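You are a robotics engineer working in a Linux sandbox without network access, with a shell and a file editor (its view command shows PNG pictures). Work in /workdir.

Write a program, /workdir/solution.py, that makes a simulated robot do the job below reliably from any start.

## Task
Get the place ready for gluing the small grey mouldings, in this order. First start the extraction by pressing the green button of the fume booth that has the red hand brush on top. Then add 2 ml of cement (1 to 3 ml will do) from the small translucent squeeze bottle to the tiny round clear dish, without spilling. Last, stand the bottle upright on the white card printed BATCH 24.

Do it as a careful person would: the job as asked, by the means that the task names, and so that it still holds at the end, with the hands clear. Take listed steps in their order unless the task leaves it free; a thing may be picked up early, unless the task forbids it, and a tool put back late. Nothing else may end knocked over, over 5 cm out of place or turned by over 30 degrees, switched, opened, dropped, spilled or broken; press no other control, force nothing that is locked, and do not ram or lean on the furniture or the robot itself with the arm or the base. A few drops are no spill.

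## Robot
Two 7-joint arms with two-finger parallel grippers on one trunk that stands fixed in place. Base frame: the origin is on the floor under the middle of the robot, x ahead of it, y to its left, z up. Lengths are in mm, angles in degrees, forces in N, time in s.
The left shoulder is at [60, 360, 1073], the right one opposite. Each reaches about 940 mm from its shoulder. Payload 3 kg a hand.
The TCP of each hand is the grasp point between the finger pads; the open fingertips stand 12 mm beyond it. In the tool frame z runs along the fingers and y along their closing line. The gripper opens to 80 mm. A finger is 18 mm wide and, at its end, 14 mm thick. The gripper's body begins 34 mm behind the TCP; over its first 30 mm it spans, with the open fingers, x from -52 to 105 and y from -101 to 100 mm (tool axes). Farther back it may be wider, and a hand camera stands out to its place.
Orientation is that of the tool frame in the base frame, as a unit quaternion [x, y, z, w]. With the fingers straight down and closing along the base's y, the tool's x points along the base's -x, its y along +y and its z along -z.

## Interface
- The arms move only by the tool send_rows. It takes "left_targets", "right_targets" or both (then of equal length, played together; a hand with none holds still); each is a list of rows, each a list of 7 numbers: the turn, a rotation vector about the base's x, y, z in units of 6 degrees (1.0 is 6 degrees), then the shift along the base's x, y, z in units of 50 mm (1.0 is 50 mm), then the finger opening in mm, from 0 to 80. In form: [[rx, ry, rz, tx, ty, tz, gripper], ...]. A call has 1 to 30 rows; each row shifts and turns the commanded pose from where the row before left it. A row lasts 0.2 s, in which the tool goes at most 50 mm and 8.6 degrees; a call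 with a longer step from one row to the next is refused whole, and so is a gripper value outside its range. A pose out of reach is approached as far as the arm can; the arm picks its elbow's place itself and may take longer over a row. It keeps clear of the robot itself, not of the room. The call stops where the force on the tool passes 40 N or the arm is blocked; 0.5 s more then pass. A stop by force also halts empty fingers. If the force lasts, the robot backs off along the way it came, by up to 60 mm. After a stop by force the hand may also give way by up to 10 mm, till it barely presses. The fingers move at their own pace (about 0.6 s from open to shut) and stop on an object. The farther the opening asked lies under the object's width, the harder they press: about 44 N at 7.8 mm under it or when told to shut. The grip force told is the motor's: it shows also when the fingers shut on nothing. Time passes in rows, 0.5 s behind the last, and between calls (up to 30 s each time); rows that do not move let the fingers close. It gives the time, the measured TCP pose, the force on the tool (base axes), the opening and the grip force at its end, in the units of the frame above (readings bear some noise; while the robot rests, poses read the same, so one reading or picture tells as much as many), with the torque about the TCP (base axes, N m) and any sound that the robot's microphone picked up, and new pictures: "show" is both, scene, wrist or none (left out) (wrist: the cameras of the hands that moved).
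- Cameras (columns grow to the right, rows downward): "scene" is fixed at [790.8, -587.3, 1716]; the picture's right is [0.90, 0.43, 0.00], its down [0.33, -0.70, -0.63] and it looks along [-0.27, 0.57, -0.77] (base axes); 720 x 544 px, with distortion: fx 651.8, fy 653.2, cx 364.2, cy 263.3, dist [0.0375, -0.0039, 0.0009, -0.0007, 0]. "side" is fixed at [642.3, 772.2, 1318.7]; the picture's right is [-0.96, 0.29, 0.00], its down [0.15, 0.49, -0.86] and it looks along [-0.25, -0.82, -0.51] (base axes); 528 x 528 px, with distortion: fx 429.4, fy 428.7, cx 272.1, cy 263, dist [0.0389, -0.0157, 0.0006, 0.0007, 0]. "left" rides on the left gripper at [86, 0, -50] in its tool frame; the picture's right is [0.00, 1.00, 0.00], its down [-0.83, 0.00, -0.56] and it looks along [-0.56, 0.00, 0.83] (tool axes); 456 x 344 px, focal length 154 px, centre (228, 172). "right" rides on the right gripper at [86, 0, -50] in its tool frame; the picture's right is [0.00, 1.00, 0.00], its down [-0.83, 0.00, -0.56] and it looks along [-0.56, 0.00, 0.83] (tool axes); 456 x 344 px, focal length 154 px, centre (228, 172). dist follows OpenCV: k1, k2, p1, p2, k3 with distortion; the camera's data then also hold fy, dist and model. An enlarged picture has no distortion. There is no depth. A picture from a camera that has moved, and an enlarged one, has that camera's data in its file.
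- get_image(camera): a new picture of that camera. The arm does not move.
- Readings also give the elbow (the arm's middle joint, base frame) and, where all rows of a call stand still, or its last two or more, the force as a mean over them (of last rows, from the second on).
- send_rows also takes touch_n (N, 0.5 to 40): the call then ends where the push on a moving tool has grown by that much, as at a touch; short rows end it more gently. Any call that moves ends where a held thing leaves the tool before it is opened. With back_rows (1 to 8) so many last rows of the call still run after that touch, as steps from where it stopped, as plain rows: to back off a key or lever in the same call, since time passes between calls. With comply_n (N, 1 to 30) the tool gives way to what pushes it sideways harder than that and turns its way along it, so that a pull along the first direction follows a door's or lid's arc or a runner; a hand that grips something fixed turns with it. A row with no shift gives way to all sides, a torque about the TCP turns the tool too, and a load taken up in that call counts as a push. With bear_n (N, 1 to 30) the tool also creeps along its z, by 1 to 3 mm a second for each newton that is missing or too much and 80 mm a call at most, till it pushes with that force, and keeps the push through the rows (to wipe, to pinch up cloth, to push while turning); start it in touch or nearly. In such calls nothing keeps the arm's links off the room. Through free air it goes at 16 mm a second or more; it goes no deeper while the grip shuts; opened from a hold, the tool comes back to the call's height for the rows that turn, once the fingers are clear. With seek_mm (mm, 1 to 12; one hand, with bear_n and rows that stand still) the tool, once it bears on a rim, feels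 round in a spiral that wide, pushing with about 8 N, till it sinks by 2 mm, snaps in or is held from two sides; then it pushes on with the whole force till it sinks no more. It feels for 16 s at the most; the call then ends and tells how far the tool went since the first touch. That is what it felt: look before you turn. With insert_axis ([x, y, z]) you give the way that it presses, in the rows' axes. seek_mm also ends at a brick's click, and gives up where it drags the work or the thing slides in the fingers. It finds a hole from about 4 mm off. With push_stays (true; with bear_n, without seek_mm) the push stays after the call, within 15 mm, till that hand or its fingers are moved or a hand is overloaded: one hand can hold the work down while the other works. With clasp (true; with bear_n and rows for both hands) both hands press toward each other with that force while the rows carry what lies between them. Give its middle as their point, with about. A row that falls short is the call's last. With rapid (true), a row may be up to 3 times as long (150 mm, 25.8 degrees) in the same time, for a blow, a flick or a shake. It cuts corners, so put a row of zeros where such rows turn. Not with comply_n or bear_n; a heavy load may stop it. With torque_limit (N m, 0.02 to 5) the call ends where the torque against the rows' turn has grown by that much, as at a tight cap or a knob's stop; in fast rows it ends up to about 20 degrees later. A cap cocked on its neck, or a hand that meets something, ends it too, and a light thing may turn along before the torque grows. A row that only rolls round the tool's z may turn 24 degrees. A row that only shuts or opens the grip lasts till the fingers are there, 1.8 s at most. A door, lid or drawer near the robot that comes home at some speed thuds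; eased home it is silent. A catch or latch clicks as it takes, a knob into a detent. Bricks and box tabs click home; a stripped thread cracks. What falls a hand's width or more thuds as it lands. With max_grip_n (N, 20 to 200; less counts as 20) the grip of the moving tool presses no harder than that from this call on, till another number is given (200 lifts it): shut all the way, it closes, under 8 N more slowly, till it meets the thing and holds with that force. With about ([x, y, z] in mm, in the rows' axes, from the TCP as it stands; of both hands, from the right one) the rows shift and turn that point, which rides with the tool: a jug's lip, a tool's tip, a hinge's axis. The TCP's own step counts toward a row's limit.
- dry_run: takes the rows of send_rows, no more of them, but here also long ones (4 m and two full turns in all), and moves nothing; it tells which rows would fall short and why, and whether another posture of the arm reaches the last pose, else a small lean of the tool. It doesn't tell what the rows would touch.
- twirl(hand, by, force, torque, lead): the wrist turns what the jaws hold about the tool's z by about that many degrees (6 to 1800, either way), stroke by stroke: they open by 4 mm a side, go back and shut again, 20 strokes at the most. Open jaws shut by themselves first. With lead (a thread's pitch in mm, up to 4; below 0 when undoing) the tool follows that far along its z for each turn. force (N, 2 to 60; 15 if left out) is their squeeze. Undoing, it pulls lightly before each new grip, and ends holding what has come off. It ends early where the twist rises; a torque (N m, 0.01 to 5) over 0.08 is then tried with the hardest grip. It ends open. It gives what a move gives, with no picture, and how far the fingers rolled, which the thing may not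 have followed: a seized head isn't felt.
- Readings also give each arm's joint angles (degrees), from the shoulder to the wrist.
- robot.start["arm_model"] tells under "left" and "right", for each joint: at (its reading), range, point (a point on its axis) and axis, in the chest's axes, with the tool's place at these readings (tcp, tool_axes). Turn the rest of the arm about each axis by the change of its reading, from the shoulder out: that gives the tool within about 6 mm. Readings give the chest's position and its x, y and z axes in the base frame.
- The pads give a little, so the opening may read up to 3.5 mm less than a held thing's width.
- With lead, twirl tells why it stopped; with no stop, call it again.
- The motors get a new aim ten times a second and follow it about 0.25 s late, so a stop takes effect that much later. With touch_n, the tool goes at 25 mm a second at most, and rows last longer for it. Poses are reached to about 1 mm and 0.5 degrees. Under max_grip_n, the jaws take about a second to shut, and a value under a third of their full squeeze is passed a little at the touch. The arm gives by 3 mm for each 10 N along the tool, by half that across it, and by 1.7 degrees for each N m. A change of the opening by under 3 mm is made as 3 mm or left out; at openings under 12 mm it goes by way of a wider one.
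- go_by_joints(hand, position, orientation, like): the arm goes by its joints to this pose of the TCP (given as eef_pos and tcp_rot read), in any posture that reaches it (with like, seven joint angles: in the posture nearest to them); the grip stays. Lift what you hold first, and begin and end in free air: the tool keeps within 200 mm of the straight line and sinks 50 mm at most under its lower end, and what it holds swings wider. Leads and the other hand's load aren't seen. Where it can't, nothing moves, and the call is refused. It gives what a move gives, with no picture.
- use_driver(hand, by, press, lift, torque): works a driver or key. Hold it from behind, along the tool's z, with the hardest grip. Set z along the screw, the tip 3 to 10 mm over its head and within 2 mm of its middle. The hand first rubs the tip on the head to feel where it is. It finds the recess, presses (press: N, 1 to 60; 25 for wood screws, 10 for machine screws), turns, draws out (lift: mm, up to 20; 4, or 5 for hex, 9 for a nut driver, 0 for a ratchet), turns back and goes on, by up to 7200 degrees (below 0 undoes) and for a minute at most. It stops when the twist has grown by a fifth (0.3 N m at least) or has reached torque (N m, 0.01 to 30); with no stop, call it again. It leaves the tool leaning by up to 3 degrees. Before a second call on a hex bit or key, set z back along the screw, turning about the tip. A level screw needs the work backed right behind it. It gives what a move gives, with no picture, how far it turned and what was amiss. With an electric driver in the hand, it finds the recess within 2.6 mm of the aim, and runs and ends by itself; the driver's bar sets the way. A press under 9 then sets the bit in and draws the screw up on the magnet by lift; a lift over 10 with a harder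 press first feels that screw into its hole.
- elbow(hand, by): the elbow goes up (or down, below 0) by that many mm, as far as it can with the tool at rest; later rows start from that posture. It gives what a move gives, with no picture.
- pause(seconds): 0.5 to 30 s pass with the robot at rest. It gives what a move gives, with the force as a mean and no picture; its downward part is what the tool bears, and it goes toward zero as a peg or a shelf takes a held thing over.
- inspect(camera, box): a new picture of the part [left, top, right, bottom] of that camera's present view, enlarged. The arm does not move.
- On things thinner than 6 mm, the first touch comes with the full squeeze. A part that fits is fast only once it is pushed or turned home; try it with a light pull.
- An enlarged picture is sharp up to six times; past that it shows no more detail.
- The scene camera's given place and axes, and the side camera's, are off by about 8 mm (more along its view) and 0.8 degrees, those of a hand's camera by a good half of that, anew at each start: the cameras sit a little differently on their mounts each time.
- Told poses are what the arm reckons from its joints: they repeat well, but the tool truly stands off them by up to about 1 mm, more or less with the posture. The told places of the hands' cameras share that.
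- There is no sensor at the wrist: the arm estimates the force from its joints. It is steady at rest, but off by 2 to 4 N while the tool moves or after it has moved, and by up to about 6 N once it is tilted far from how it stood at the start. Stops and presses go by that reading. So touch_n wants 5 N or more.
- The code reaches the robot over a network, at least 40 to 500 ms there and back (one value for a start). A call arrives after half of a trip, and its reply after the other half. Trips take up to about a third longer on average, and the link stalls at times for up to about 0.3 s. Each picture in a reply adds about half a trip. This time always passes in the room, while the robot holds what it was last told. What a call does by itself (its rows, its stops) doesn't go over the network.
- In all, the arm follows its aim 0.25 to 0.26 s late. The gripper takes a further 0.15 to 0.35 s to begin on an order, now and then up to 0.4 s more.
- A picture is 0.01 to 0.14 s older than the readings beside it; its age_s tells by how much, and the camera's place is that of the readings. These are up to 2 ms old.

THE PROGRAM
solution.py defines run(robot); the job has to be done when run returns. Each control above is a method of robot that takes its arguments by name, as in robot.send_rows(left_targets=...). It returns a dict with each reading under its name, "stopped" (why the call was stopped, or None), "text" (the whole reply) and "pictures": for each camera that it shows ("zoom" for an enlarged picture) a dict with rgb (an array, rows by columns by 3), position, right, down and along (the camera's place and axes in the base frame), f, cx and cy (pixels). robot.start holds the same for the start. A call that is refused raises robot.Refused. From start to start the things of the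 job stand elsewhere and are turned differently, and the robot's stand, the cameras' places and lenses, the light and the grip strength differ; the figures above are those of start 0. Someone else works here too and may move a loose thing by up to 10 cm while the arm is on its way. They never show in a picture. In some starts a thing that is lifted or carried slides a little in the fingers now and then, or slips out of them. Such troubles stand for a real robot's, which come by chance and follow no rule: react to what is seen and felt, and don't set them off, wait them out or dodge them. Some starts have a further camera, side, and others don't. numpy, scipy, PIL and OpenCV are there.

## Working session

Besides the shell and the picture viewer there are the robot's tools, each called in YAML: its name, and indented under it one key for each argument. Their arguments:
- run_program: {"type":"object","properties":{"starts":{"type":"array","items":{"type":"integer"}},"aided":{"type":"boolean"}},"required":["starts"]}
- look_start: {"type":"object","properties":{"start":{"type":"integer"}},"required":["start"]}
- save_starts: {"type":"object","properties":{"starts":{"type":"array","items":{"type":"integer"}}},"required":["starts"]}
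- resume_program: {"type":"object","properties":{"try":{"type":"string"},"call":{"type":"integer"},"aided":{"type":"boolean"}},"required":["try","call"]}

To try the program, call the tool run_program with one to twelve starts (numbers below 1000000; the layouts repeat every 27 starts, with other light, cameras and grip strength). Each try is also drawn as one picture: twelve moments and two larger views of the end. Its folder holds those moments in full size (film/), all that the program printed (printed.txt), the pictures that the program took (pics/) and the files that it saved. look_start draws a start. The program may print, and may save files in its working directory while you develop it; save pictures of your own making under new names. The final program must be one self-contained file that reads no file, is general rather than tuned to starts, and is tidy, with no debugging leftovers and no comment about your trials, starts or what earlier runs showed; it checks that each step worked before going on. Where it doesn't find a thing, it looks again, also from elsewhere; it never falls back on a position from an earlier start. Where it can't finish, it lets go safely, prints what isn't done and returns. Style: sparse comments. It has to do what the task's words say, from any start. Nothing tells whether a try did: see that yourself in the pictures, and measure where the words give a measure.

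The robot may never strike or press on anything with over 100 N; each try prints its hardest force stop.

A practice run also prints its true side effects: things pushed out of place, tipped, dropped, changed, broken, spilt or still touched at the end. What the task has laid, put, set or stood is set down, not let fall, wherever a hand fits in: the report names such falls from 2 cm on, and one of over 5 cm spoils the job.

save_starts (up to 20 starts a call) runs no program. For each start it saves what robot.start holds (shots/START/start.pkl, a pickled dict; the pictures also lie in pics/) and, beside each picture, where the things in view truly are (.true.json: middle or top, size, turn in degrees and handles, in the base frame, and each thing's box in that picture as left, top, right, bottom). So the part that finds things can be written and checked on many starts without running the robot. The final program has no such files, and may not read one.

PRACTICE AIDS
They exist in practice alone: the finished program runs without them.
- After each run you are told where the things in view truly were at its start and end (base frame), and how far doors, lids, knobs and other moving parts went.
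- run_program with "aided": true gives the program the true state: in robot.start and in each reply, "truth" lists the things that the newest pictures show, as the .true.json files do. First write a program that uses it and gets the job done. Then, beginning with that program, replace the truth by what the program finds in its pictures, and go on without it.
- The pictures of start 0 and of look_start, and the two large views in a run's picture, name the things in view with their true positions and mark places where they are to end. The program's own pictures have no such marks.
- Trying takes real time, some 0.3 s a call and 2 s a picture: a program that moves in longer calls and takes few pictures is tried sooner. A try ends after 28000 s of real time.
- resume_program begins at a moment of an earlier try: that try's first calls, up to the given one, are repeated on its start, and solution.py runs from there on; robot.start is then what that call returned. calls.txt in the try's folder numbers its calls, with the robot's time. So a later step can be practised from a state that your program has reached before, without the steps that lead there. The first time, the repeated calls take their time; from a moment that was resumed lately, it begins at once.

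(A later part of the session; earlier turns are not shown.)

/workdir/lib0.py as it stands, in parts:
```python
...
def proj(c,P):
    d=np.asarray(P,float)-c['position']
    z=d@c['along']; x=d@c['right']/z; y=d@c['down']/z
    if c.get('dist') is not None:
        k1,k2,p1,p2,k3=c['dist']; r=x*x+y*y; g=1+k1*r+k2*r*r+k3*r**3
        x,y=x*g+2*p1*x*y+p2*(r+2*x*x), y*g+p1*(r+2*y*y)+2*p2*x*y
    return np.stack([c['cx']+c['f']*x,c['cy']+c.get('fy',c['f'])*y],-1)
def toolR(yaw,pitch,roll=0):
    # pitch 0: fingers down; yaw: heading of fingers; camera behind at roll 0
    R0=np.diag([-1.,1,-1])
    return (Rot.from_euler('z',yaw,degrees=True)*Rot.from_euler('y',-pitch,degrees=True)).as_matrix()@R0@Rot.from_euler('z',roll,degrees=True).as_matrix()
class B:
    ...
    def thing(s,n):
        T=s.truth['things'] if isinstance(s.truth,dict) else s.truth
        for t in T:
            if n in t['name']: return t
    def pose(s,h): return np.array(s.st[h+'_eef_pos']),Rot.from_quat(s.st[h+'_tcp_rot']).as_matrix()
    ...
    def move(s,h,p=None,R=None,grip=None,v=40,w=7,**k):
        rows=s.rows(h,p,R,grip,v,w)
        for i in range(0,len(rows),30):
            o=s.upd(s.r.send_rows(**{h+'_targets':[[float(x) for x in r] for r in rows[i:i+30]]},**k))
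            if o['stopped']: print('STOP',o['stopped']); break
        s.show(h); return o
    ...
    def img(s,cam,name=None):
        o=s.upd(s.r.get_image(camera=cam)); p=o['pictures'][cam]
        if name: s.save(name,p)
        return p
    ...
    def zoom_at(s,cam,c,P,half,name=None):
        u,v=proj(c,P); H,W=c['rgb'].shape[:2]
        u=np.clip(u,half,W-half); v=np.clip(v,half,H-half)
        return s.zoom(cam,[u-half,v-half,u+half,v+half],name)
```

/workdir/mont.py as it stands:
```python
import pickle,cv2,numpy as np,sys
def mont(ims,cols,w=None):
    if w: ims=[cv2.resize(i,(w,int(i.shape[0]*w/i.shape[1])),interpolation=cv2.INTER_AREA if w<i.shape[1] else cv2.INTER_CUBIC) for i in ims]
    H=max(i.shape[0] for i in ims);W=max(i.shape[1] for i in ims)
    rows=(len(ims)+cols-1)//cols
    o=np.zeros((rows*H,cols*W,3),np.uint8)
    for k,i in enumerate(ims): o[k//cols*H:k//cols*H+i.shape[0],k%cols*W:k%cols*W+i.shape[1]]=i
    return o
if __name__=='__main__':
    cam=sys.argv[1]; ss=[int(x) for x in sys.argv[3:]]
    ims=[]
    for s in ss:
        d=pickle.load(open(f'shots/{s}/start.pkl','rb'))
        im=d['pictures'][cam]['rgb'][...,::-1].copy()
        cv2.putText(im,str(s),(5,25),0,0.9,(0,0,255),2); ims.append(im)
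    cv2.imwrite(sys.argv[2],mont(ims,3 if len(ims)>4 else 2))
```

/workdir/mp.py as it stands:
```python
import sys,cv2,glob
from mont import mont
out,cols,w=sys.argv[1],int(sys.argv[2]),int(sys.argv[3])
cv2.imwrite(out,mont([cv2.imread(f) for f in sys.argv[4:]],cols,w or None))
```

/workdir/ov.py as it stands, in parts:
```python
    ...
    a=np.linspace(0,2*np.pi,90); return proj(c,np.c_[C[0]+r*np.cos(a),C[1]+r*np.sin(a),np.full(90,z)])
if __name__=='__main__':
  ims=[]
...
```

run_program:
  starts: [1,7]
  aided: true

```text
start 1: the program ran to its end; ended at 63 s after 54 calls; force stops 0; side effects: none; picture: runs/014_start1/film.png
truly, at the start (base frame, mm): green start button of the left fume booth middle [844.0, -213.0, 898.0], slid to -0.0 (shut 0.0, open 4.0); squeeze bottle of plastic cement middle [570.0, 122.0, 791.0], turned -160.0 degrees; clear cement dish middle [685.0, 395.0, 753.0], turned 120.0 degrees; batch card middle [362.0, 191.0, 751.0], turned 153.0 degrees; red stop button of the left fume booth middle [844.0, -219.0, 985.0], slid to -0.0 (shut 0.0, open 4.0); big blue parts bin middle [639.0, -307.0, 790.0], turned -95.0 degrees; cone peg middle [586.0, 204.0, 752.0], turned 150.0 degrees; cone peg middle [606.0, 220.0, 752.0], turned -70.0 degrees; cone peg middle [602.0, 201.0, 752.0], turned 160.0 degrees; fan speed knob of the left fume booth middle [841.0, -219.0, 820.0], turned to 0.0 degrees (shut 0.0, open 120.0); cone peg middle [594.0, 187.0, 752.0], turned -30.0 degrees; cone peg middle [620.0, 221.0, 752.0], turned 10.0 degrees; cone peg middle [586.0, 173.0, 752.0], turned 70.0 degrees; cone peg middle [615.0, 195.0, 752.0], turned -10.0 degrees; plain-headed moulding middle [650.0, 277.0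, 754.0], turned -65.0 degrees; cone peg middle [632.0, 208.0, 752.0], turned -120.0 degrees
truly, at the end (base frame, mm): green start button of the left fume booth middle [844.0, -213.0, 898.0], slid to -0.0 (shut 0.0, open 4.0); squeeze bottle of plastic cement middle [570.0, 122.0, 791.0], turned -160.0 degrees; clear cement dish middle [685.0, 395.0, 753.0], turned 120.0 degrees; batch card middle [362.0, 191.0, 751.0], turned 153.0 degrees; cone peg middle [586.0, 173.0, 752.0], turned 70.0 degrees; cone peg middle [594.0, 187.0, 752.0], turned -30.0 degrees; cone peg middle [586.0, 204.0, 752.0], turned 150.0 degrees; cone peg middle [609.0, 163.0, 752.0], turned -140.0 degrees; cone peg middle [607.0, 181.0, 752.0], turned 25.0 degrees; cone peg middle [602.0, 201.0, 752.0], turned 160.0 degrees; cone peg middle [606.0, 220.0, 752.0], turned -70.0 degrees; cone peg middle [615.0, 195.0, 752.0], turned -10.0 degrees; cone peg middle [620.0, 221.0, 752.0], turned 10.0 degrees; cone peg middle [630.0, 192.0, 752.0], turned 110.0 degrees; cone peg middle [632.0, 208.0, 752.0], turned -120.0 degrees; black-headed moulding middle [618.0, 33.0, 754.0], turned 110.0 degrees
truly, parts that move: green start button of the left fume booth slides from 0 (shut) to 4 (open) mm: -0 at the start, -0 to 3.5 on the way, -0 at the end; red stop button of the left fume booth slides from 0 (shut) to 4 (open) mm: -0 at the start, -0 to -0 on the way, -0 at the end; fan speed knob of the left fume booth turns from 0 (shut) to 120 (open) degrees: 0 at the start, 0 to 0 on the way, 0 at the end
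, 2.7, 134.8, -97.5, 6.9, -76.9]
t 13.0 right [732.7, -213.1, 925.1] [0.794, -0.001, 0.608, -0.001] F [0.6, -1.2, 0.1] op 0.0 gf 28.4 q [8.0, 26.6, 6.5, 116.9, -158.1, 40.6, -16.0]
STOP stopped in row 13 (right hand): the force on the tool changed by as much as was asked; the commanded pose now lies on the row's line, as far along as the tool got
time: 18.5
left_eef_pos: [489.1, 289.1, 1087.4]
left_tcp_rot ['time: 18.5', "right joints allow a turn about the tool's z of: [170.0, -240.0]", 'chest position: [-0.0, 0.1, 1072.8]', 'chest axes: [[1.0, 0.0, 0.0001], [0.0, 1.0, 0.0], [-0.0001, 0.0, 1.0]]', 'heard: click', "stopped in row 13 (right hand): the force on the tool changed by as much as was asked; the commanded pose now lies on the row's line, as far along as the tool got"] dict_keys(['stopped', 'text', 'time', 'left_eef_pos', 'left_tcp_rot', 'left_force', 'left_torque', 'left_opening', 'left_grip_force', 'left_joint angles', 'left_elbow', 'right_eef_pos', 'right_tcp_rot', 'right_force', 'right_torque', 'right_opening', 'right_grip_force', 'right_joint angles', 'right_elbow', "right joints allow a turn about the tool's z of", 'chest position', 'chest axes', 'heard', 'stopped in row 13 (right hand)', 'truth', 'pictures'])
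t 18.5 right [825.9, -213.2, 895.6] [0.795, -0.001, 0.607, 0.001] F [-0.7, -0.1, -0.8] op 0.0 gf 28.7 q [7.1, 42.7, 5.5, 93.7, -158.2, 33.4, -19.2]
[ 3.  -0.2  0.3]
{'name': 'green start button of the left fume booth', 'centre': [848.0, -213.0, 898.0], 'handles': [[840.0, -213.0, 898.0]], 'moves': 'slides', 'axis': [1.0, 0.0, 0.0], 'now': 3.5, 'shut_open': [0.0, 4.0]}
['time: 21.1', "right joints allow a turn about the tool's z of: [170.0, -230.0]", 'chest position: [0.1, 0.1, 1072.8]', 'chest axes: [[1.0, 0.0, 0.0], [0.0, 1.0, 0.0], [0.0, 0.0, 1.0]]']
['time: 22.8', 'chest position: [0.1, 0.1, 1072.8]', 'chest axes: [[1.0, 0.0, 0.0], [0.0, 1.0, 0.0], [0.0, 0.0, 1.0]]']
t 37.3 left [435.6, 256.8, 1119.7] [-0.001, 1.0, 0.001, 0.001] F [-0.2, 1.3, -2.3] op 79.9 gf 0.0 q [6.1, -30.4, 8.1, 141.1, 4.3, 69.0, 11.6]
t 44.6 left [535.6, 406.5, 1058.8] [-0.707, 0.707, 0.002, 0.003] F [-1.1, 1.4, -2.1] op 79.9 gf 0.2 q [-16.1, -11.3, 10.2, 133.0, 1.9, 58.0, 82.9]
t 50.0 left [515.7, 87.0, 1059.5] [0.654, -0.653, 0.27, 0.271] F [-0.9, 0.7, -1.0] op 79.9 gf 0.0 q [4.0, -6.7, 16.8, 134.3, 60.5, 51.9, 71.6]
t 60.6 left [515.8, 167.3, 1060.4] [0.572, 0.815, -0.052, 0.07] F [1.7, 0.5, -0.2] op 79.9 gf 0.0 q [9.5, -11.5, 11.0, 134.7, 12.9, 50.9, -57.4]

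start 7: the program ran to its end; ended at 83 s after 57 calls; force stops 0; side effects: none; picture: runs/014_start7/film.png
truly, at the start (base frame, mm): green start button of the left fume booth middle [411.0, -783.0, 898.0], slid to -0.0 (shut 0.0, open 4.0); squeeze bottle of plastic cement middle [536.0, -177.0, 791.0], turned -142.0 degrees; clear cement dish middle [388.0, -242.0, 753.0], turned 122.0 degrees; batch card middle [482.0, 11.0, 751.0], turned 17.0 degrees; red stop button of the left fume booth middle [407.0, -787.0, 985.0], slid to -0.0 (shut 0.0, open 4.0); black-headed moulding middle [425.0, -548.0, 754.0], turned -105.0 degrees; black-headed moulding middle [441.0, -557.0, 754.0], turned -15.0 degrees; black-headed moulding middle [410.0, -548.0, 754.0], turned -125.0 degrees; black-headed moulding middle [477.0, -491.0, 754.0], turned -5.0 degrees; black-headed moulding middle [465.0, -559.0, 754.0], turned -75.0 degrees; black-headed moulding middle [393.0, -516.0, 754.0], turned -175.0 degrees; black-headed moulding middle [482.0, -552.0, 754.0], turned -60.0 degrees; black-headed moulding middle [495.0, -511.0, 754.0], turned -55.0 degrees; black-headed moulding middle [394.0, -495.0, 754.0], turned 125.0 degrees; black-headed moulding middle [465.0, -470.0, 754.0], turned 115.0 degrees; black-headed moulding middle [389.0, -537.0, 754.0], turned 35.0 degrees
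truly, at the end (base frame, mm): green start button of the left fume booth middle [411.0, -783.0, 898.0], slid to -0.0 (shut 0.0, open 4.0); squeeze bottle of plastic cement middle [536.0, -177.0, 791.0], turned -142.0 degrees; clear cement dish middle [388.0, -242.0, 753.0], turned 122.0 degrees; batch card middle [482.0, 11.0, 751.0], turned 17.0 degrees; red stop button of the left fume booth middle [407.0, -787.0, 985.0], slid to -0.0 (shut 0.0, open 4.0); cone peg middle [501.0, -327.0, 752.0], turned 25.0 degrees; cone peg middle [510.0, -350.0, 752.0], turned 175.0 degrees; cone peg middle [517.0, -323.0, 752.0], turned -75.0 degrees; cone peg middle [522.0, -337.0, 752.0], turned -20.0 degrees; black-headed moulding middle [405.0, -451.0, 754.0], turned 105.0 degrees; cone peg middle [524.0, -305.0, 752.0], turned 105.0 degrees; black-headed moulding middle [425.0, -449.0, 754.0], turned 65.0 degrees; cone peg middle [532.0, -318.0, 752.0], turned 115.0 degrees; cone peg middle [538.0, -333.0, 752.0], turned -55.0 degrees; black-headed moulding middle [385.0, -462.0, 754.0], turned 155.0 degrees; black-headed moulding middle [445.0, -455.0, 754.0], turned 15.0 degrees
truly, parts that move: green start button of the left fume booth slides from 0 (shut) to 4 (open) mm: -0 at the start, -0 to -0 on the way, -0 at the end; red stop button of the left fume booth slides from 0 (shut) to 4 (open) mm: -0 at the start, -0 to -0 on the way, -0 at the end; fan speed knob of the left fume booth turns from 0 (shut) to 120 (open) degrees: 0 at the start, 0 to 0 on the way, 0 at the end
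t 7.4 right [278.5, -597.7, 1101.3] [0.759, -0.528, 0.317, 0.211] F [2.6, 1.0, 3.0] op 0.0 gf 16.2 q [9.8, -89.3, -39.2, 173.6, -82.5, 82.0, -103.1]
t 9.7 right [278.3, -597.6, 1101.3] [0.759, -0.528, 0.317, 0.211] F [2.8, 0.9, 2.7] op 0.0 gf 15.6 q [9.8, -89.3, -39.1, 173.6, -82.5, 82.1, -103.0]
time: 45.3
left_eef_pos: [476.7, -91.7, 1095.9]
left_tcp_rot ['time: 45.3', "right joints allow a turn about the tool's z of: [220.0, 0.0]", 'chest position: [-0.2, -0.0, 1073.1]', 'chest axes: [[1.0, 0.0, 0.0], [0.0, 1.0, 0.0], [0.0, 0.0, 1.0]]'] dict_keys(['stopped', 'text', 'time', 'left_eef_pos', 'left_tcp_rot', 'left_force', 'left_torque', 'left_opening', 'left_grip_force', 'left_joint angles', 'left_elbow', 'right_eef_pos', 'right_tcp_rot', 'right_force', 'right_torque', 'right_opening', 'right_grip_force', 'right_joint angles', 'right_elbow', "right joints allow a turn about the tool's z of", 'chest position', 'chest axes', 'truth', 'pictures'])
t 45.3 right [278.3, -597.6, 1101.3] [0.759, -0.528, 0.317, 0.211] F [2.8, 1.0, 2.8] op 0.0 gf 16.1 q [9.8, -89.3, -39.1, 173.6, -82.5, 82.1, -103.0]
[-117.2  169.9  202.5]
{'name': 'green start button of the left fume booth', 'centre': [411.0, -783.0, 898.0], 'handles': [[405.0, -777.0, 898.0]], 'moves': 'slides', 'axis': [0.71, -0.71, 0.0], 'now': -0.0, 'shut_open': [0.0, 4.0]}
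['time: 46.7', 'right hand out of reach, approached as far as the arm can: row 1 (row 1: joint 4 at its end (1 is at the shoulder); short by 35.0 mm and 5.0 degrees)', "right joints allow a turn about the tool's z of: [220.0, 0.0]", 'chest position: [-0.2, -0.0, 1073.1]', 'chest axes: [[1.0, 0.0, 0.0], [0.0, 1.0, 0.0], [0.0, 0.0, 1.0]]']
['time: 48.5', 'chest position: [-0.2, -0.0, 1073.1]', 'chest axes: [[1.0, 0.0, 0.0], [0.0, 1.0, 0.0], [0.0, 0.0, 1.0]]']
t 60.6 left [454.3, -161.1, 1119.9] [0.382, 0.924, -0.002, -0.001] F [-2.4, 0.6, 1.4] op 80.0 gf 0.1 q [47.2, 17.5, 6.7, 88.0, -1.9, 74.6, 9.1]
t 68.1 left [631.7, -127.0, 1058.7] [-0.381, 0.925, -0.001, 0.0] F [-1.8, 1.0, 2.4] op 80.0 gf 0.0 q [44.8, 41.4, -7.4, 59.5, 5.0, 79.3, 83.1]
t 73.7 left [390.8, -338.1, 1060.4] [-0.355, 0.854, -0.149, -0.351] F [-1.9, 0.3, 0.5] op 80.0 gf 0.1 q [46.7, 39.1, 13.6, 72.1, 39.4, 64.7, 85.8]
t 81.0 left [399.1, -322.6, 1057.8] [-0.118, 0.946, -0.06, -0.296] F [-2.6, 0.3, 2.1] op 80.0 gf 0.0 q [50.5, 63.8, 15.0, 24.7, 21.0, 100.2, 74.8]
```

```bash
cd /workdir; cat > mk.py <<'E'
import sys,cv2,pickle
from mont import mont
out,cols,w,d=sys.argv[1],int(sys.argv[2]),int(sys.argv[3]),sys.argv[4]
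cv2.imwrite(out,mont([pickle.load(open(f'{d}/{f}.pkl','rb'))['pic']['rgb'][...,::-1] for f in sys.argv[5:]],cols,w or None))
E
python3 mk.py view/a.png 4 0 runs/014_start1 booth bz0 brush near bz1 in bz2 s0_full s1_full s2_full s3_full s0_10
```

```text
(no output)
```

View /workdir/view/a.png

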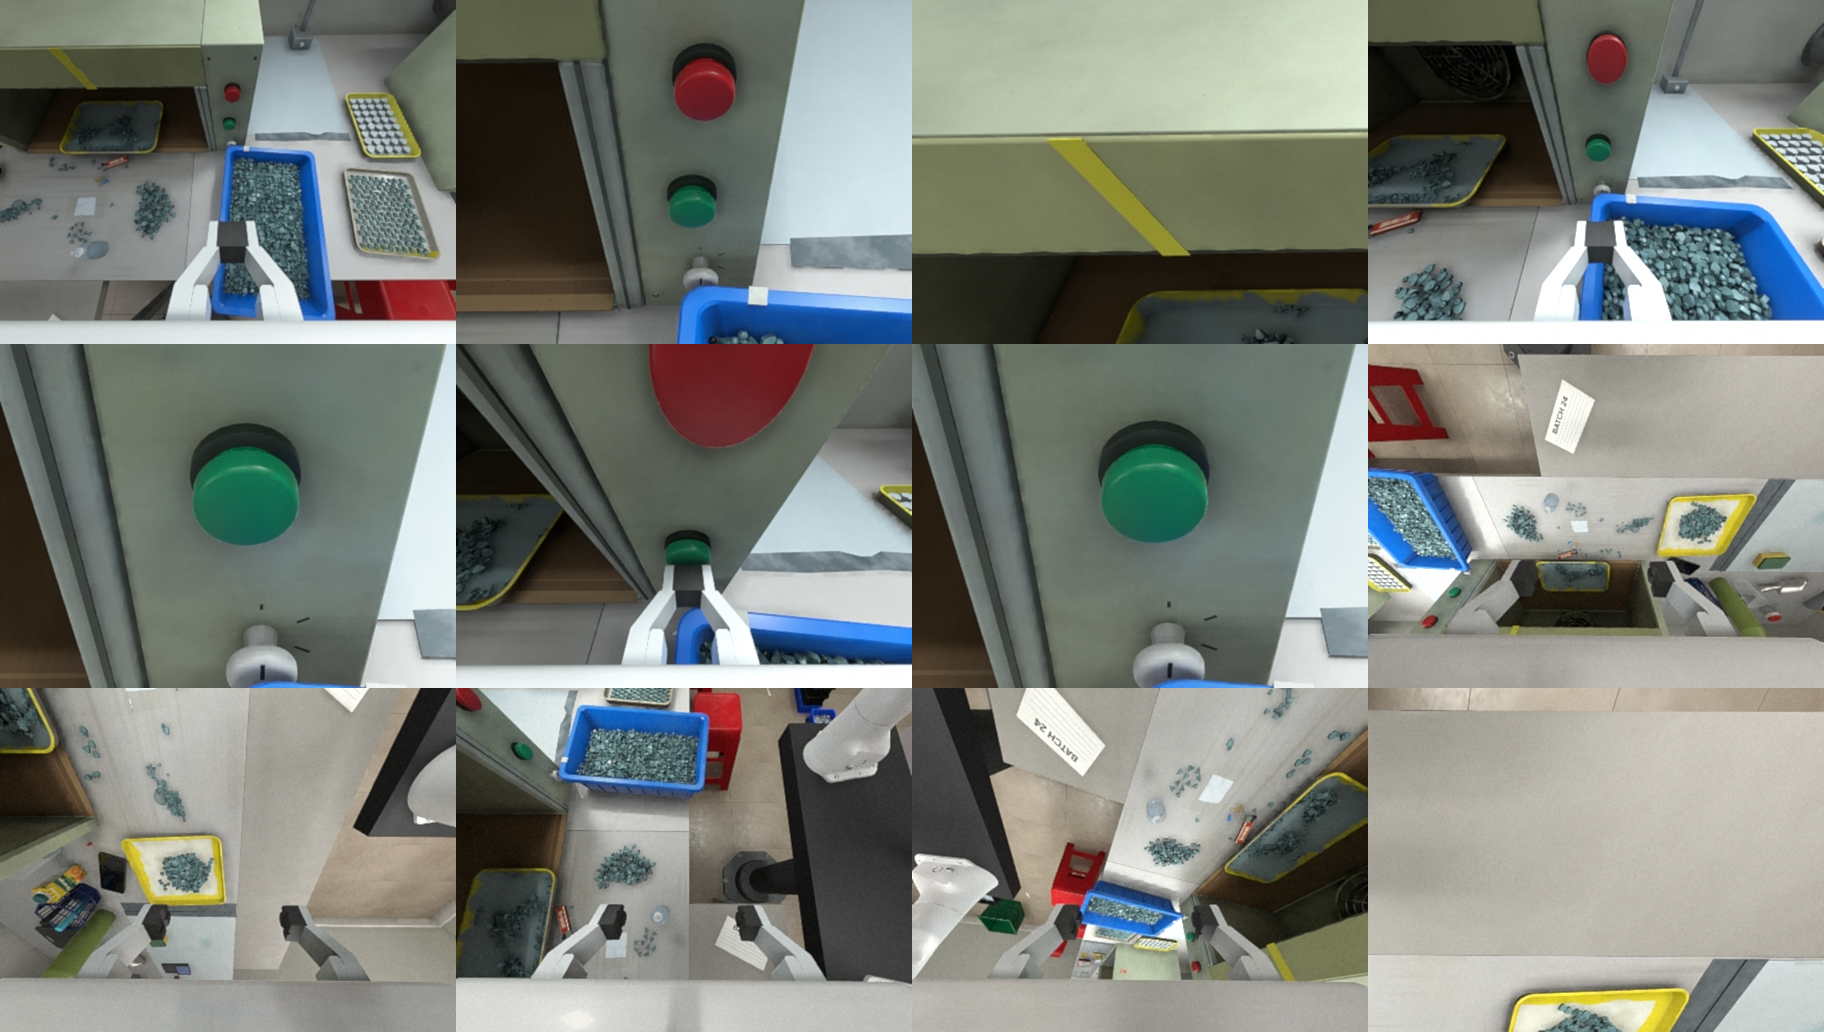

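```bash
cd /workdir; cat > orth.py <<'E'
import pickle,cv2,numpy as np
from lib0 import *
def load(d,n): return pickle.load(open(f'{d}/{n}.pkl','rb'))['pic']
def ortho(c,x0,x1,y0,y1,res=1,z=750):
    X,Y=np.meshgrid(np.arange(x1,x0,-res),np.arange(y1,y0,-res),indexing='ij')
    P=np.stack([X,Y,np.full(X.shape,z)],-1).astype(float); uv=proj(c,P).astype(np.float32)-0.5
    im=cv2.remap(c['rgb'],uv[...,0],uv[...,1],cv2.INTER_CUBIC); H,W=c['rgb'].shape[:2]
    ok=(uv[...,0]>0)&(uv[...,0]<W-1)&(uv[...,1]>0)&(uv[...,1]<H-1)&((P-c['position'])@c['along']>0)
    return im,ok
if __name__=='__main__':
    outs=[]
    for s in ('s0','s3'):
        o=None
        for t in ('00','01','10','11'):
            im,ok=ortho(load('runs/014_start1',f'{s}_{t}'),200,1000,-300,800,1)
            if o is None: o=np.zeros_like(im)
            o[ok]=im[ok]
        for x in range(200,1000,100): cv2.putText(o,str(x),(0,1000-x),0,.5,(255,0,0)); o[1000-x-1,:25]=255,0,0
        for y in range(-200,800,100): cv2.putText(o,str(y),(800-y,15),0,.5,(255,0,0)); o[:25,800-y]=255,0,0
        outs.append(o)
    cv2.imwrite('view/a.png',np.hstack(outs)[...,::-1])
E
python3 orth.py
```

```text
(no output)
```

View /workdir/view/a.png

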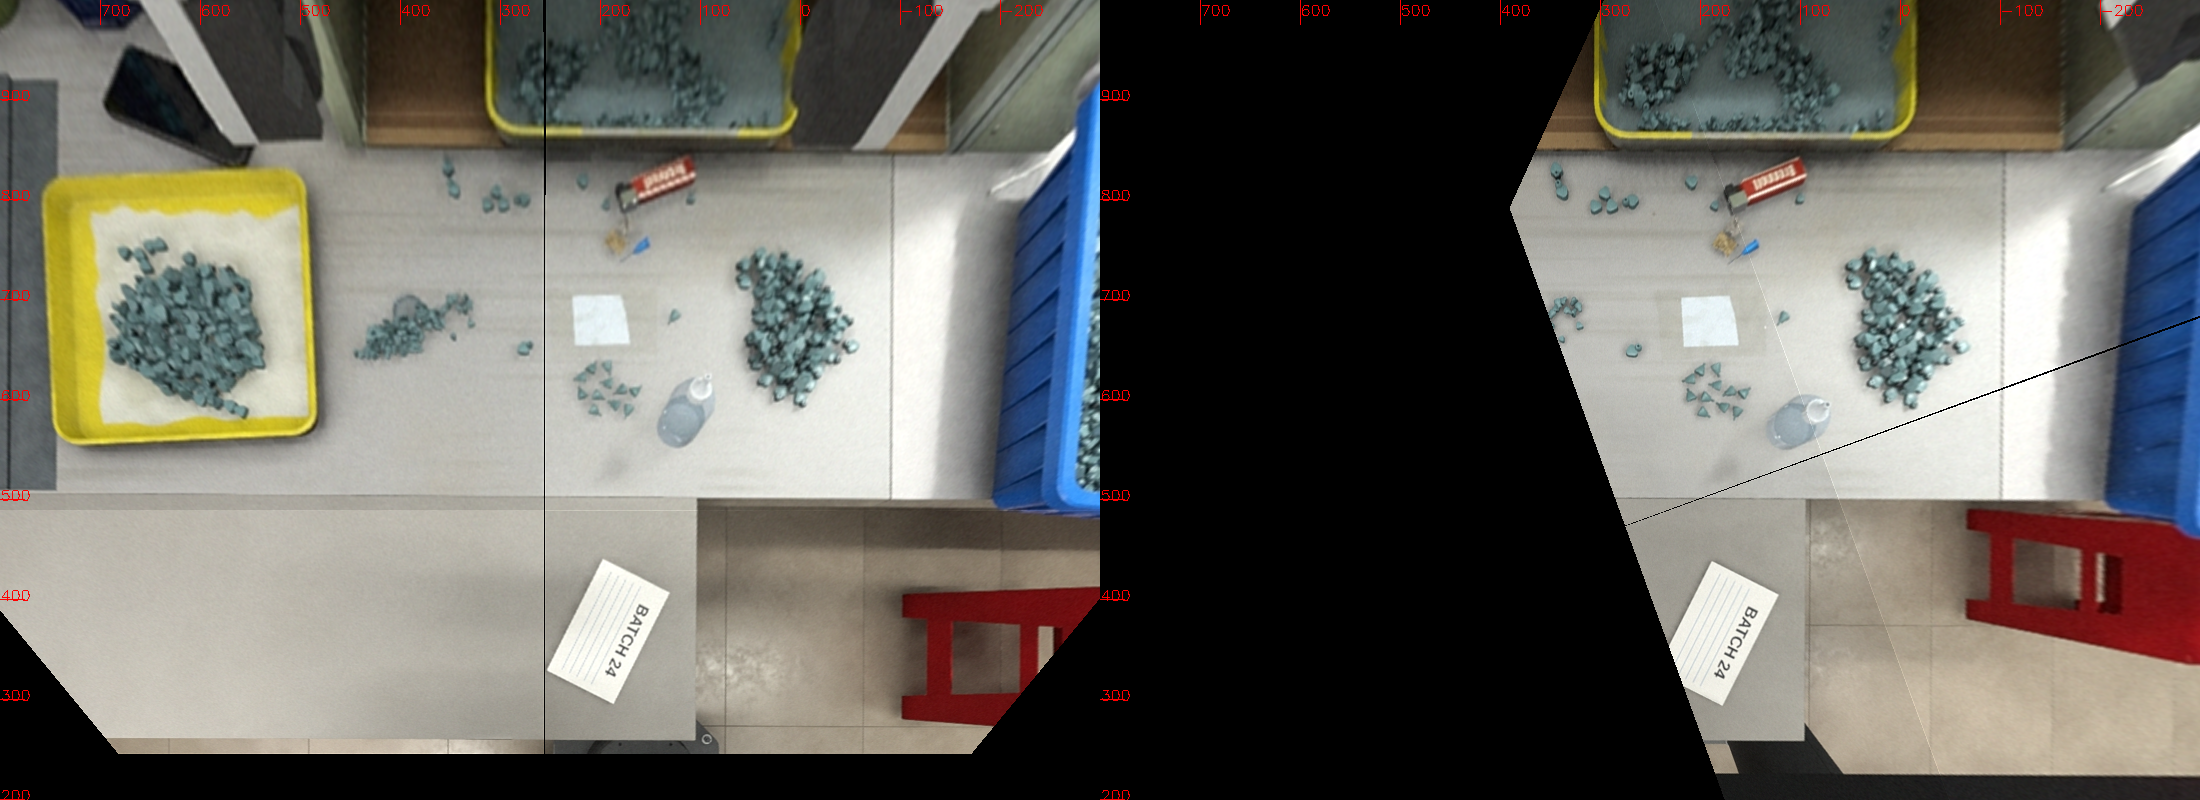

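```bash
cd /workdir; cat > e12.py <<'E'
def att(psi,th): return toolR(psi,th,180)
def run(robot):
    b=B(robot); show=b.show; b.show=lambda h:None
    dish=np.array(b.thing('dish')['centre']); h='left'
    b.move(h,dish+[10,0,130],att(180,0)); b.zoom_at(h,b.img(h),dish,38,'top')
    b.move(h,dish+[40,0,70],att(180,-25)); b.zoom_at(h,b.img(h),dish,60,'low')
    b.move(h,dish+[0,0,130],att(180,0)); b.move(h,dish+[0,-40,130],att(90,0))
    b.move(h,dish+[0,-40,70],att(90,-25)); b.zoom_at(h,b.img(h),dish,60,'low2')
    if abs(dish[0]-685)<2:
        b.move(h,dish+[0,0,130],att(180,0),grip=0)
        for P in ([680,350],[670,10],[650,30]):
            b.move(h,[*P,820],att(180,0)); b.move(h,[*P,750],att(180,0),v=2,touch_n=6); print(P,b.pose(h)[0][2]-762); b.move(h,[*P,860])
E
cat lib0.py e12.py > solution.py
```

```text
(no output)
```

run_program:
  starts: [1,3,14,23]
  aided: true

```text
start 1: the program ran to its end; ended at 46 s after 21 calls; force stops 0; side effects: none; picture: runs/015_start1/film.png
truly, at the start (base frame, mm): green start button of the left fume booth middle [844.0, -213.0, 898.0], slid to -0.0 (shut 0.0, open 4.0); squeeze bottle of plastic cement middle [570.0, 122.0, 791.0], turned -160.0 degrees; clear cement dish middle [685.0, 395.0, 753.0], turned 120.0 degrees; batch card middle [362.0, 191.0, 751.0], turned 153.0 degrees; red stop button of the left fume booth middle [844.0, -219.0, 985.0], slid to -0.0 (shut 0.0, open 4.0); big blue parts bin middle [639.0, -307.0, 790.0], turned -95.0 degrees; cone peg middle [586.0, 204.0, 752.0], turned 150.0 degrees; cone peg middle [606.0, 220.0, 752.0], turned -70.0 degrees; cone peg middle [602.0, 201.0, 752.0], turned 160.0 degrees; fan speed knob of the left fume booth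 middle [841.0, -219.0, 820.0], turned to 0.0 degrees (shut 0.0, open 120.0); cone peg middle [594.0, 187.0, 752.0], turned -30.0 degrees; cone peg middle [620.0, 221.0, 752.0], turned 10.0 degrees; cone peg middle [586.0, 173.0, 752.0], turned 70.0 degrees; cone peg middle [615.0, 195.0, 752.0], turned -10.0 degrees; plain-headed moulding middle [650.0, 277.0, 754.0], turned -65.0 degrees; cone peg middle [632.0, 208.0, 752.0], turned -120.0 degrees
truly, at the end (base frame, mm): green start button of the left fume booth middle [844.0, -213.0, 898.0], slid to -0.0 (shut 0.0, open 4.0); squeeze bottle of plastic cement middle [570.0, 122.0, 791.0], turned -160.0 degrees; clear cement dish middle [685.0, 395.0, 753.0], turned 120.0 degrees; batch card middle [362.0, 191.0, 751.0], turned 153.0 degrees; black-headed moulding middle [629.0, 47.0, 754.0], turned 52.0 degrees; black-headed moulding middle [666.0, 56.0, 754.0], turned 156.0 degrees; black-headed moulding middle [618.0, 33.0, 754.0], turned 109.0 degrees; black-headed moulding middle [685.0, 44.0, 754.0], turned 39.0 degrees; black-headed moulding middle [605.0, 17.0, 754.0], turned 150.0 degrees; black-headed moulding middle [628.0, -22.0, 754.0], turned 169.0 degrees; black-headed moulding middle [612.0, -12.0, 754.0], turned 109.0 degrees; black-headed moulding middle [710.0, 39.0, 754.0], turned -8.0 degrees; black-headed moulding middle [599.0, -5.0, 754.0], turned -160.0 degrees; black-headed moulding middle [643.0, -38.0, 754.0], turned -130.0 degrees; black-headed moulding middle [719.0, 55.0, 754.0], turned 60.0 degrees; black-headed moulding middle [688.0, -37.0, 754.0], turned -60.0 degrees
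truly, parts that move: green start button of the left fume booth slides from 0 (shut) to 4 (open) mm: -0 at the start, -0 to -0 on the way, -0 at the end; red stop button of the left fume booth slides from 0 (shut) to 4 (open) mm: -0 at the start, -0 to -0 on the way, -0 at the end; fan speed knob of the left fume booth turns from 0 (shut) to 120 (open) degrees: 0 at the start, 0 to 0 on the way, 0 at the end
STOP stopped in row 30 (left hand): the force on the tool changed by as much as was asked; the commanded pose now lies on the row's line, as far along as the tool got
[680, 350] 0.39999999999997726
STOP stopped in row 30 (left hand): the force on the tool changed by as much as was asked; the commanded pose now lies on the row's line, as far along as the tool got
[670, 10] 6.5
STOP stopped in row 28 (left hand): the force on the tool changed by as much as was asked; the commanded pose now lies on the row's line, as far along as the tool got
[650, 30] 6.600000000000023

start 3: the program ran to its end; ended at 12 s after 11 calls; force stops 0; side effects: none; picture: runs/015_start3/film.png
truly, at the start (base frame, mm): green start button of the left fume booth middle [894.0, -213.0, 898.0], slid to -0.0 (shut 0.0, open 4.0); squeeze bottle of plastic cement middle [632.0, 341.0, 791.0], turned -170.0 degrees; clear cement dish middle [745.0, 388.0, 753.0], turned -38.0 degrees; batch card middle [408.0, 274.0, 751.0], turned 162.0 degrees; red stop button of the left fume booth middle [894.0, -219.0, 985.0], slid to -0.0 (shut 0.0, open 4.0); big blue parts bin middle [689.0, -307.0, 790.0], turned -95.0 degrees; fan speed knob of the left fume booth middle [891.0, -219.0, 820.0], turned to 0.0 degrees (shut 0.0, open 120.0); black-headed moulding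 middle [704.0, -55.0, 754.0], turned 80.0 degrees; black-headed moulding middle [727.0, -48.0, 754.0], turned -80.0 degrees; black-headed moulding middle [692.0, -37.0, 754.0], turned -130.0 degrees; black-headed moulding middle [738.0, -37.0, 754.0], turned -60.0 degrees; black-headed moulding middle [678.0, -21.0, 754.0], turned 170.0 degrees; black-headed moulding middle [663.0, -12.0, 754.0], turned 110.0 degrees; black-headed moulding middle [756.0, -32.0, 754.0], turned 30.0 degrees; black-headed moulding middle [649.0, -5.0, 754.0], turned -160.0 degrees; black-headed moulding middle [774.0, -17.0, 754.0], turned -30.0 degrees
truly, at the end (base frame, mm): green start button of the left fume booth middle [894.0, -213.0, 898.0], slid to -0.0 (shut 0.0, open 4.0); squeeze bottle of plastic cement middle [632.0, 341.0, 791.0], turned -170.0 degrees; clear cement dish middle [745.0, 388.0, 753.0], turned -38.0 degrees; batch card middle [408.0, 274.0, 751.0], turned 162.0 degrees; small moulding middle [724.0, 333.0, 752.0], turned -40.0 degrees; small moulding middle [711.0, 351.0, 752.0], turned -90.0 degrees; plain-headed moulding middle [700.0, 277.0, 754.0], turned -65.0 degrees; plate moulding middle [844.0, 317.0, 752.0], turned -30.0 degrees; plate moulding middle [845.0, 299.0, 752.0], turned 80.0 degrees; plain-headed moulding middle [861.0, 351.0, 754.0], turned 30.0 degrees; plate moulding middle [858.0, 308.0, 752.0], turned -80.0 degrees; plain-headed moulding middle [850.0, 281.0, 754.0], turned 110.0 degrees; black-headed moulding middle [880.0, 356.0, 754.0], turned -170.0 degrees; cone peg middle [670.0, 221.0, 752.0], turned 10.0 degrees; cone peg middle [656.0, 220.0, 752.0], turned -70.0 degrees; cone peg middle [680.0, 192.0, 752.0], turned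 110.0 degrees
truly, parts that move: green start button of the left fume booth slides from 0 (shut) to 4 (open) mm: -0 at the start, -0 to -0 on the way, -0 at the end; red stop button of the left fume booth slides from 0 (shut) to 4 (open) mm: -0 at the start, -0 to -0 on the way, -0 at the end; fan speed knob of the left fume booth turns from 0 (shut) to 120 (open) degrees: 0 at the start, 0 to 0 on the way, 0 at the end

start 14: the program ran to its end; ended at 10 s after 11 calls; force stops 0; side effects: none; picture: runs/015_start14/film.png
truly, at the start (base frame, mm): green start button of the left fume booth middle [844.0, -163.0, 898.0], slid to -0.0 (shut 0.0, open 4.0); squeeze bottle of plastic cement middle [585.0, 164.0, 791.0], turned 124.0 degrees; clear cement dish middle [649.0, 461.0, 753.0], turned 143.0 degrees; batch card middle [388.0, 247.0, 751.0], turned 77.0 degrees; red stop button of the left fume booth middle [844.0, -169.0, 985.0], slid to -0.0 (shut 0.0, open 4.0); big blue parts bin middle [639.0, -257.0, 790.0], turned -95.0 degrees; black-headed moulding middle [654.0, -5.0, 754.0], turned 80.0 degrees; fan speed knob of the left fume booth middle [841.0, -169.0, 820.0], turned to 0.0 degrees (shut 0.0, open 120.0); black-headed moulding middle [642.0, 13.0, 754.0], turned -130.0 degrees; black-headed moulding middle [677.0, 2.0, 754.0], turned -80.0 degrees; black-headed moulding middle [628.0, 29.0, 754.0], turned 170.0 degrees; black-headed moulding middle [614.0, 38.0, 754.0], turned 110.0 degrees; black-headed moulding middle [688.0, 13.0, 754.0], turned -60.0 degrees; black-headed moulding middle [599.0, 45.0, 754.0], turned -160.0 degrees; cone peg middle [586.0, 254.0, 752.0], turned 150.0 degrees; black-headed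 moulding middle [706.0, 18.0, 754.0], turned 30.0 degrees
truly, at the end (base frame, mm): green start button of the left fume booth middle [844.0, -163.0, 898.0], slid to -0.0 (shut 0.0, open 4.0); squeeze bottle of plastic cement middle [585.0, 164.0, 791.0], turned 124.0 degrees; clear cement dish middle [649.0, 461.0, 753.0], turned 143.0 degrees; batch card middle [388.0, 247.0, 751.0], turned 77.0 degrees; small moulding middle [661.0, 401.0, 752.0], turned -90.0 degrees; small moulding middle [674.0, 383.0, 752.0], turned -40.0 degrees; plain-headed moulding middle [650.0, 327.0, 754.0], turned -65.0 degrees; plate moulding middle [794.0, 367.0, 752.0], turned -30.0 degrees; plate moulding middle [795.0, 349.0, 752.0], turned 80.0 degrees; plain-headed moulding middle [811.0, 401.0, 754.0], turned 30.0 degrees; plate moulding middle [808.0, 358.0, 752.0], turned -80.0 degrees; plain-headed moulding middle [800.0, 331.0, 754.0], turned 110.0 degrees; black-headed moulding middle [830.0, 406.0, 754.0], turned -170.0 degrees; crumpled tape scrap middle [757.0, 235.0, 753.0], turned -125.0 degrees; plate moulding middle [819.0, 269.0, 752.0], turned 10.0 degrees; crumpled tape scrap middle [775.0, 226.0, 753.0], turned -40.0 degrees
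truly, parts that move: green start button of the left fume booth slides from 0 (shut) to 4 (open) mm: -0 at the start, -0 to -0 on the way, -0 at the end; red stop button of the left fume booth slides from 0 (shut) to 4 (open) mm: -0 at the start, -0 to -0 on the way, -0 at the end; fan speed knob of the left fume booth turns from 0 (shut) to 120 (open) degrees: 0 at the start, 0 to 0 on the way, 0 at the end

start 23: the program ran to its end; ended at 14 s after 11 calls; force stops 0; side effects: none; picture: runs/015_start23/film.png
truly, at the start (base frame, mm): green start button of the left fume booth middle [894.0, -213.0, 898.0], slid to -0.0 (shut 0.0, open 4.0); squeeze bottle of plastic cement middle [550.0, 242.0, 791.0], turned 56.0 degrees; clear cement dish middle [753.0, 345.0, 753.0], turned 5.0 degrees; batch card middle [492.0, 436.0, 751.0], turned -118.0 degrees; cone peg middle [656.0, 220.0, 752.0], turned -70.0 degrees; cone peg middle [644.0, 188.0, 752.0], turned -30.0 degrees; cone peg middle [652.0, 201.0, 752.0], turned 160.0 degrees; cone peg middle [670.0, 222.0, 752.0], turned 10.0 degrees; cone peg middle [665.0, 195.0, 752.0], turned -10.0 degrees; cone peg middle [657.0, 181.0, 752.0], turned 25.0 degrees; cone peg middle [682.0, 208.0, 752.0], turned -120.0 degrees; cone peg middle [680.0, 192.0, 752.0], turned 110.0 degrees; plain-headed moulding middle [700.0, 277.0, 754.0], turned -65.0 degrees; black-headed moulding middle [668.0, 33.0, 754.0], turned 110.0 degrees; black-headed moulding middle [686.0, 43.0, 754.0], turned 60.0 degrees; black-headed moulding middle [655.0, 17.0, 754.0], turned 150.0 degrees
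truly, at the end (base frame, mm): green start button of the left fume booth middle [894.0, -213.0, 898.0], slid to -0.0 (shut 0.0, open 4.0); squeeze bottle of plastic cement middle [550.0, 242.0, 791.0], turned 56.0 degrees; clear cement dish middle [753.0, 345.0, 753.0], turned 5.0 degrees; batch card middle [492.0, 436.0, 751.0], turned -118.0 degrees; small moulding middle [724.0, 333.0, 752.0], turned -40.0 degrees; plain-headed moulding middle [700.0, 277.0, 754.0], turned -65.0 degrees; small moulding middle [711.0, 351.0, 752.0], turned -90.0 degrees; plate moulding middle [845.0, 299.0, 752.0], turned 80.0 degrees; plate moulding middle [844.0, 317.0, 752.0], turned -30.0 degrees; plain-headed moulding middle [850.0, 281.0, 754.0], turned 110.0 degrees; plate moulding middle [858.0, 308.0, 752.0], turned -80.0 degrees; plain-headed moulding middle [861.0, 351.0, 754.0], turned 30.0 degrees; cone peg middle [670.0, 222.0, 752.0], turned 10.0 degrees; cone peg middle [682.0, 208.0, 752.0], turned -120.0 degrees; crumpled tape scrap middle [807.0, 186.0, 753.0], turned -125.0 degrees; cone peg middle [656.0, 220.0, 752.0], turned -70.0 degrees
truly, parts that move: green start button of the left fume booth slides from 0 (shut) to 4 (open) mm: -0 at the start, -0 to -0 on the way, -0 at the end
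```

```bash
cd /workdir; python3 mp.py view/a.png 3 0 $(for s in 1 3 14 23; do ls runs/015_start$s/pics/*zoom.png; done)
```

```text
(no output)
```

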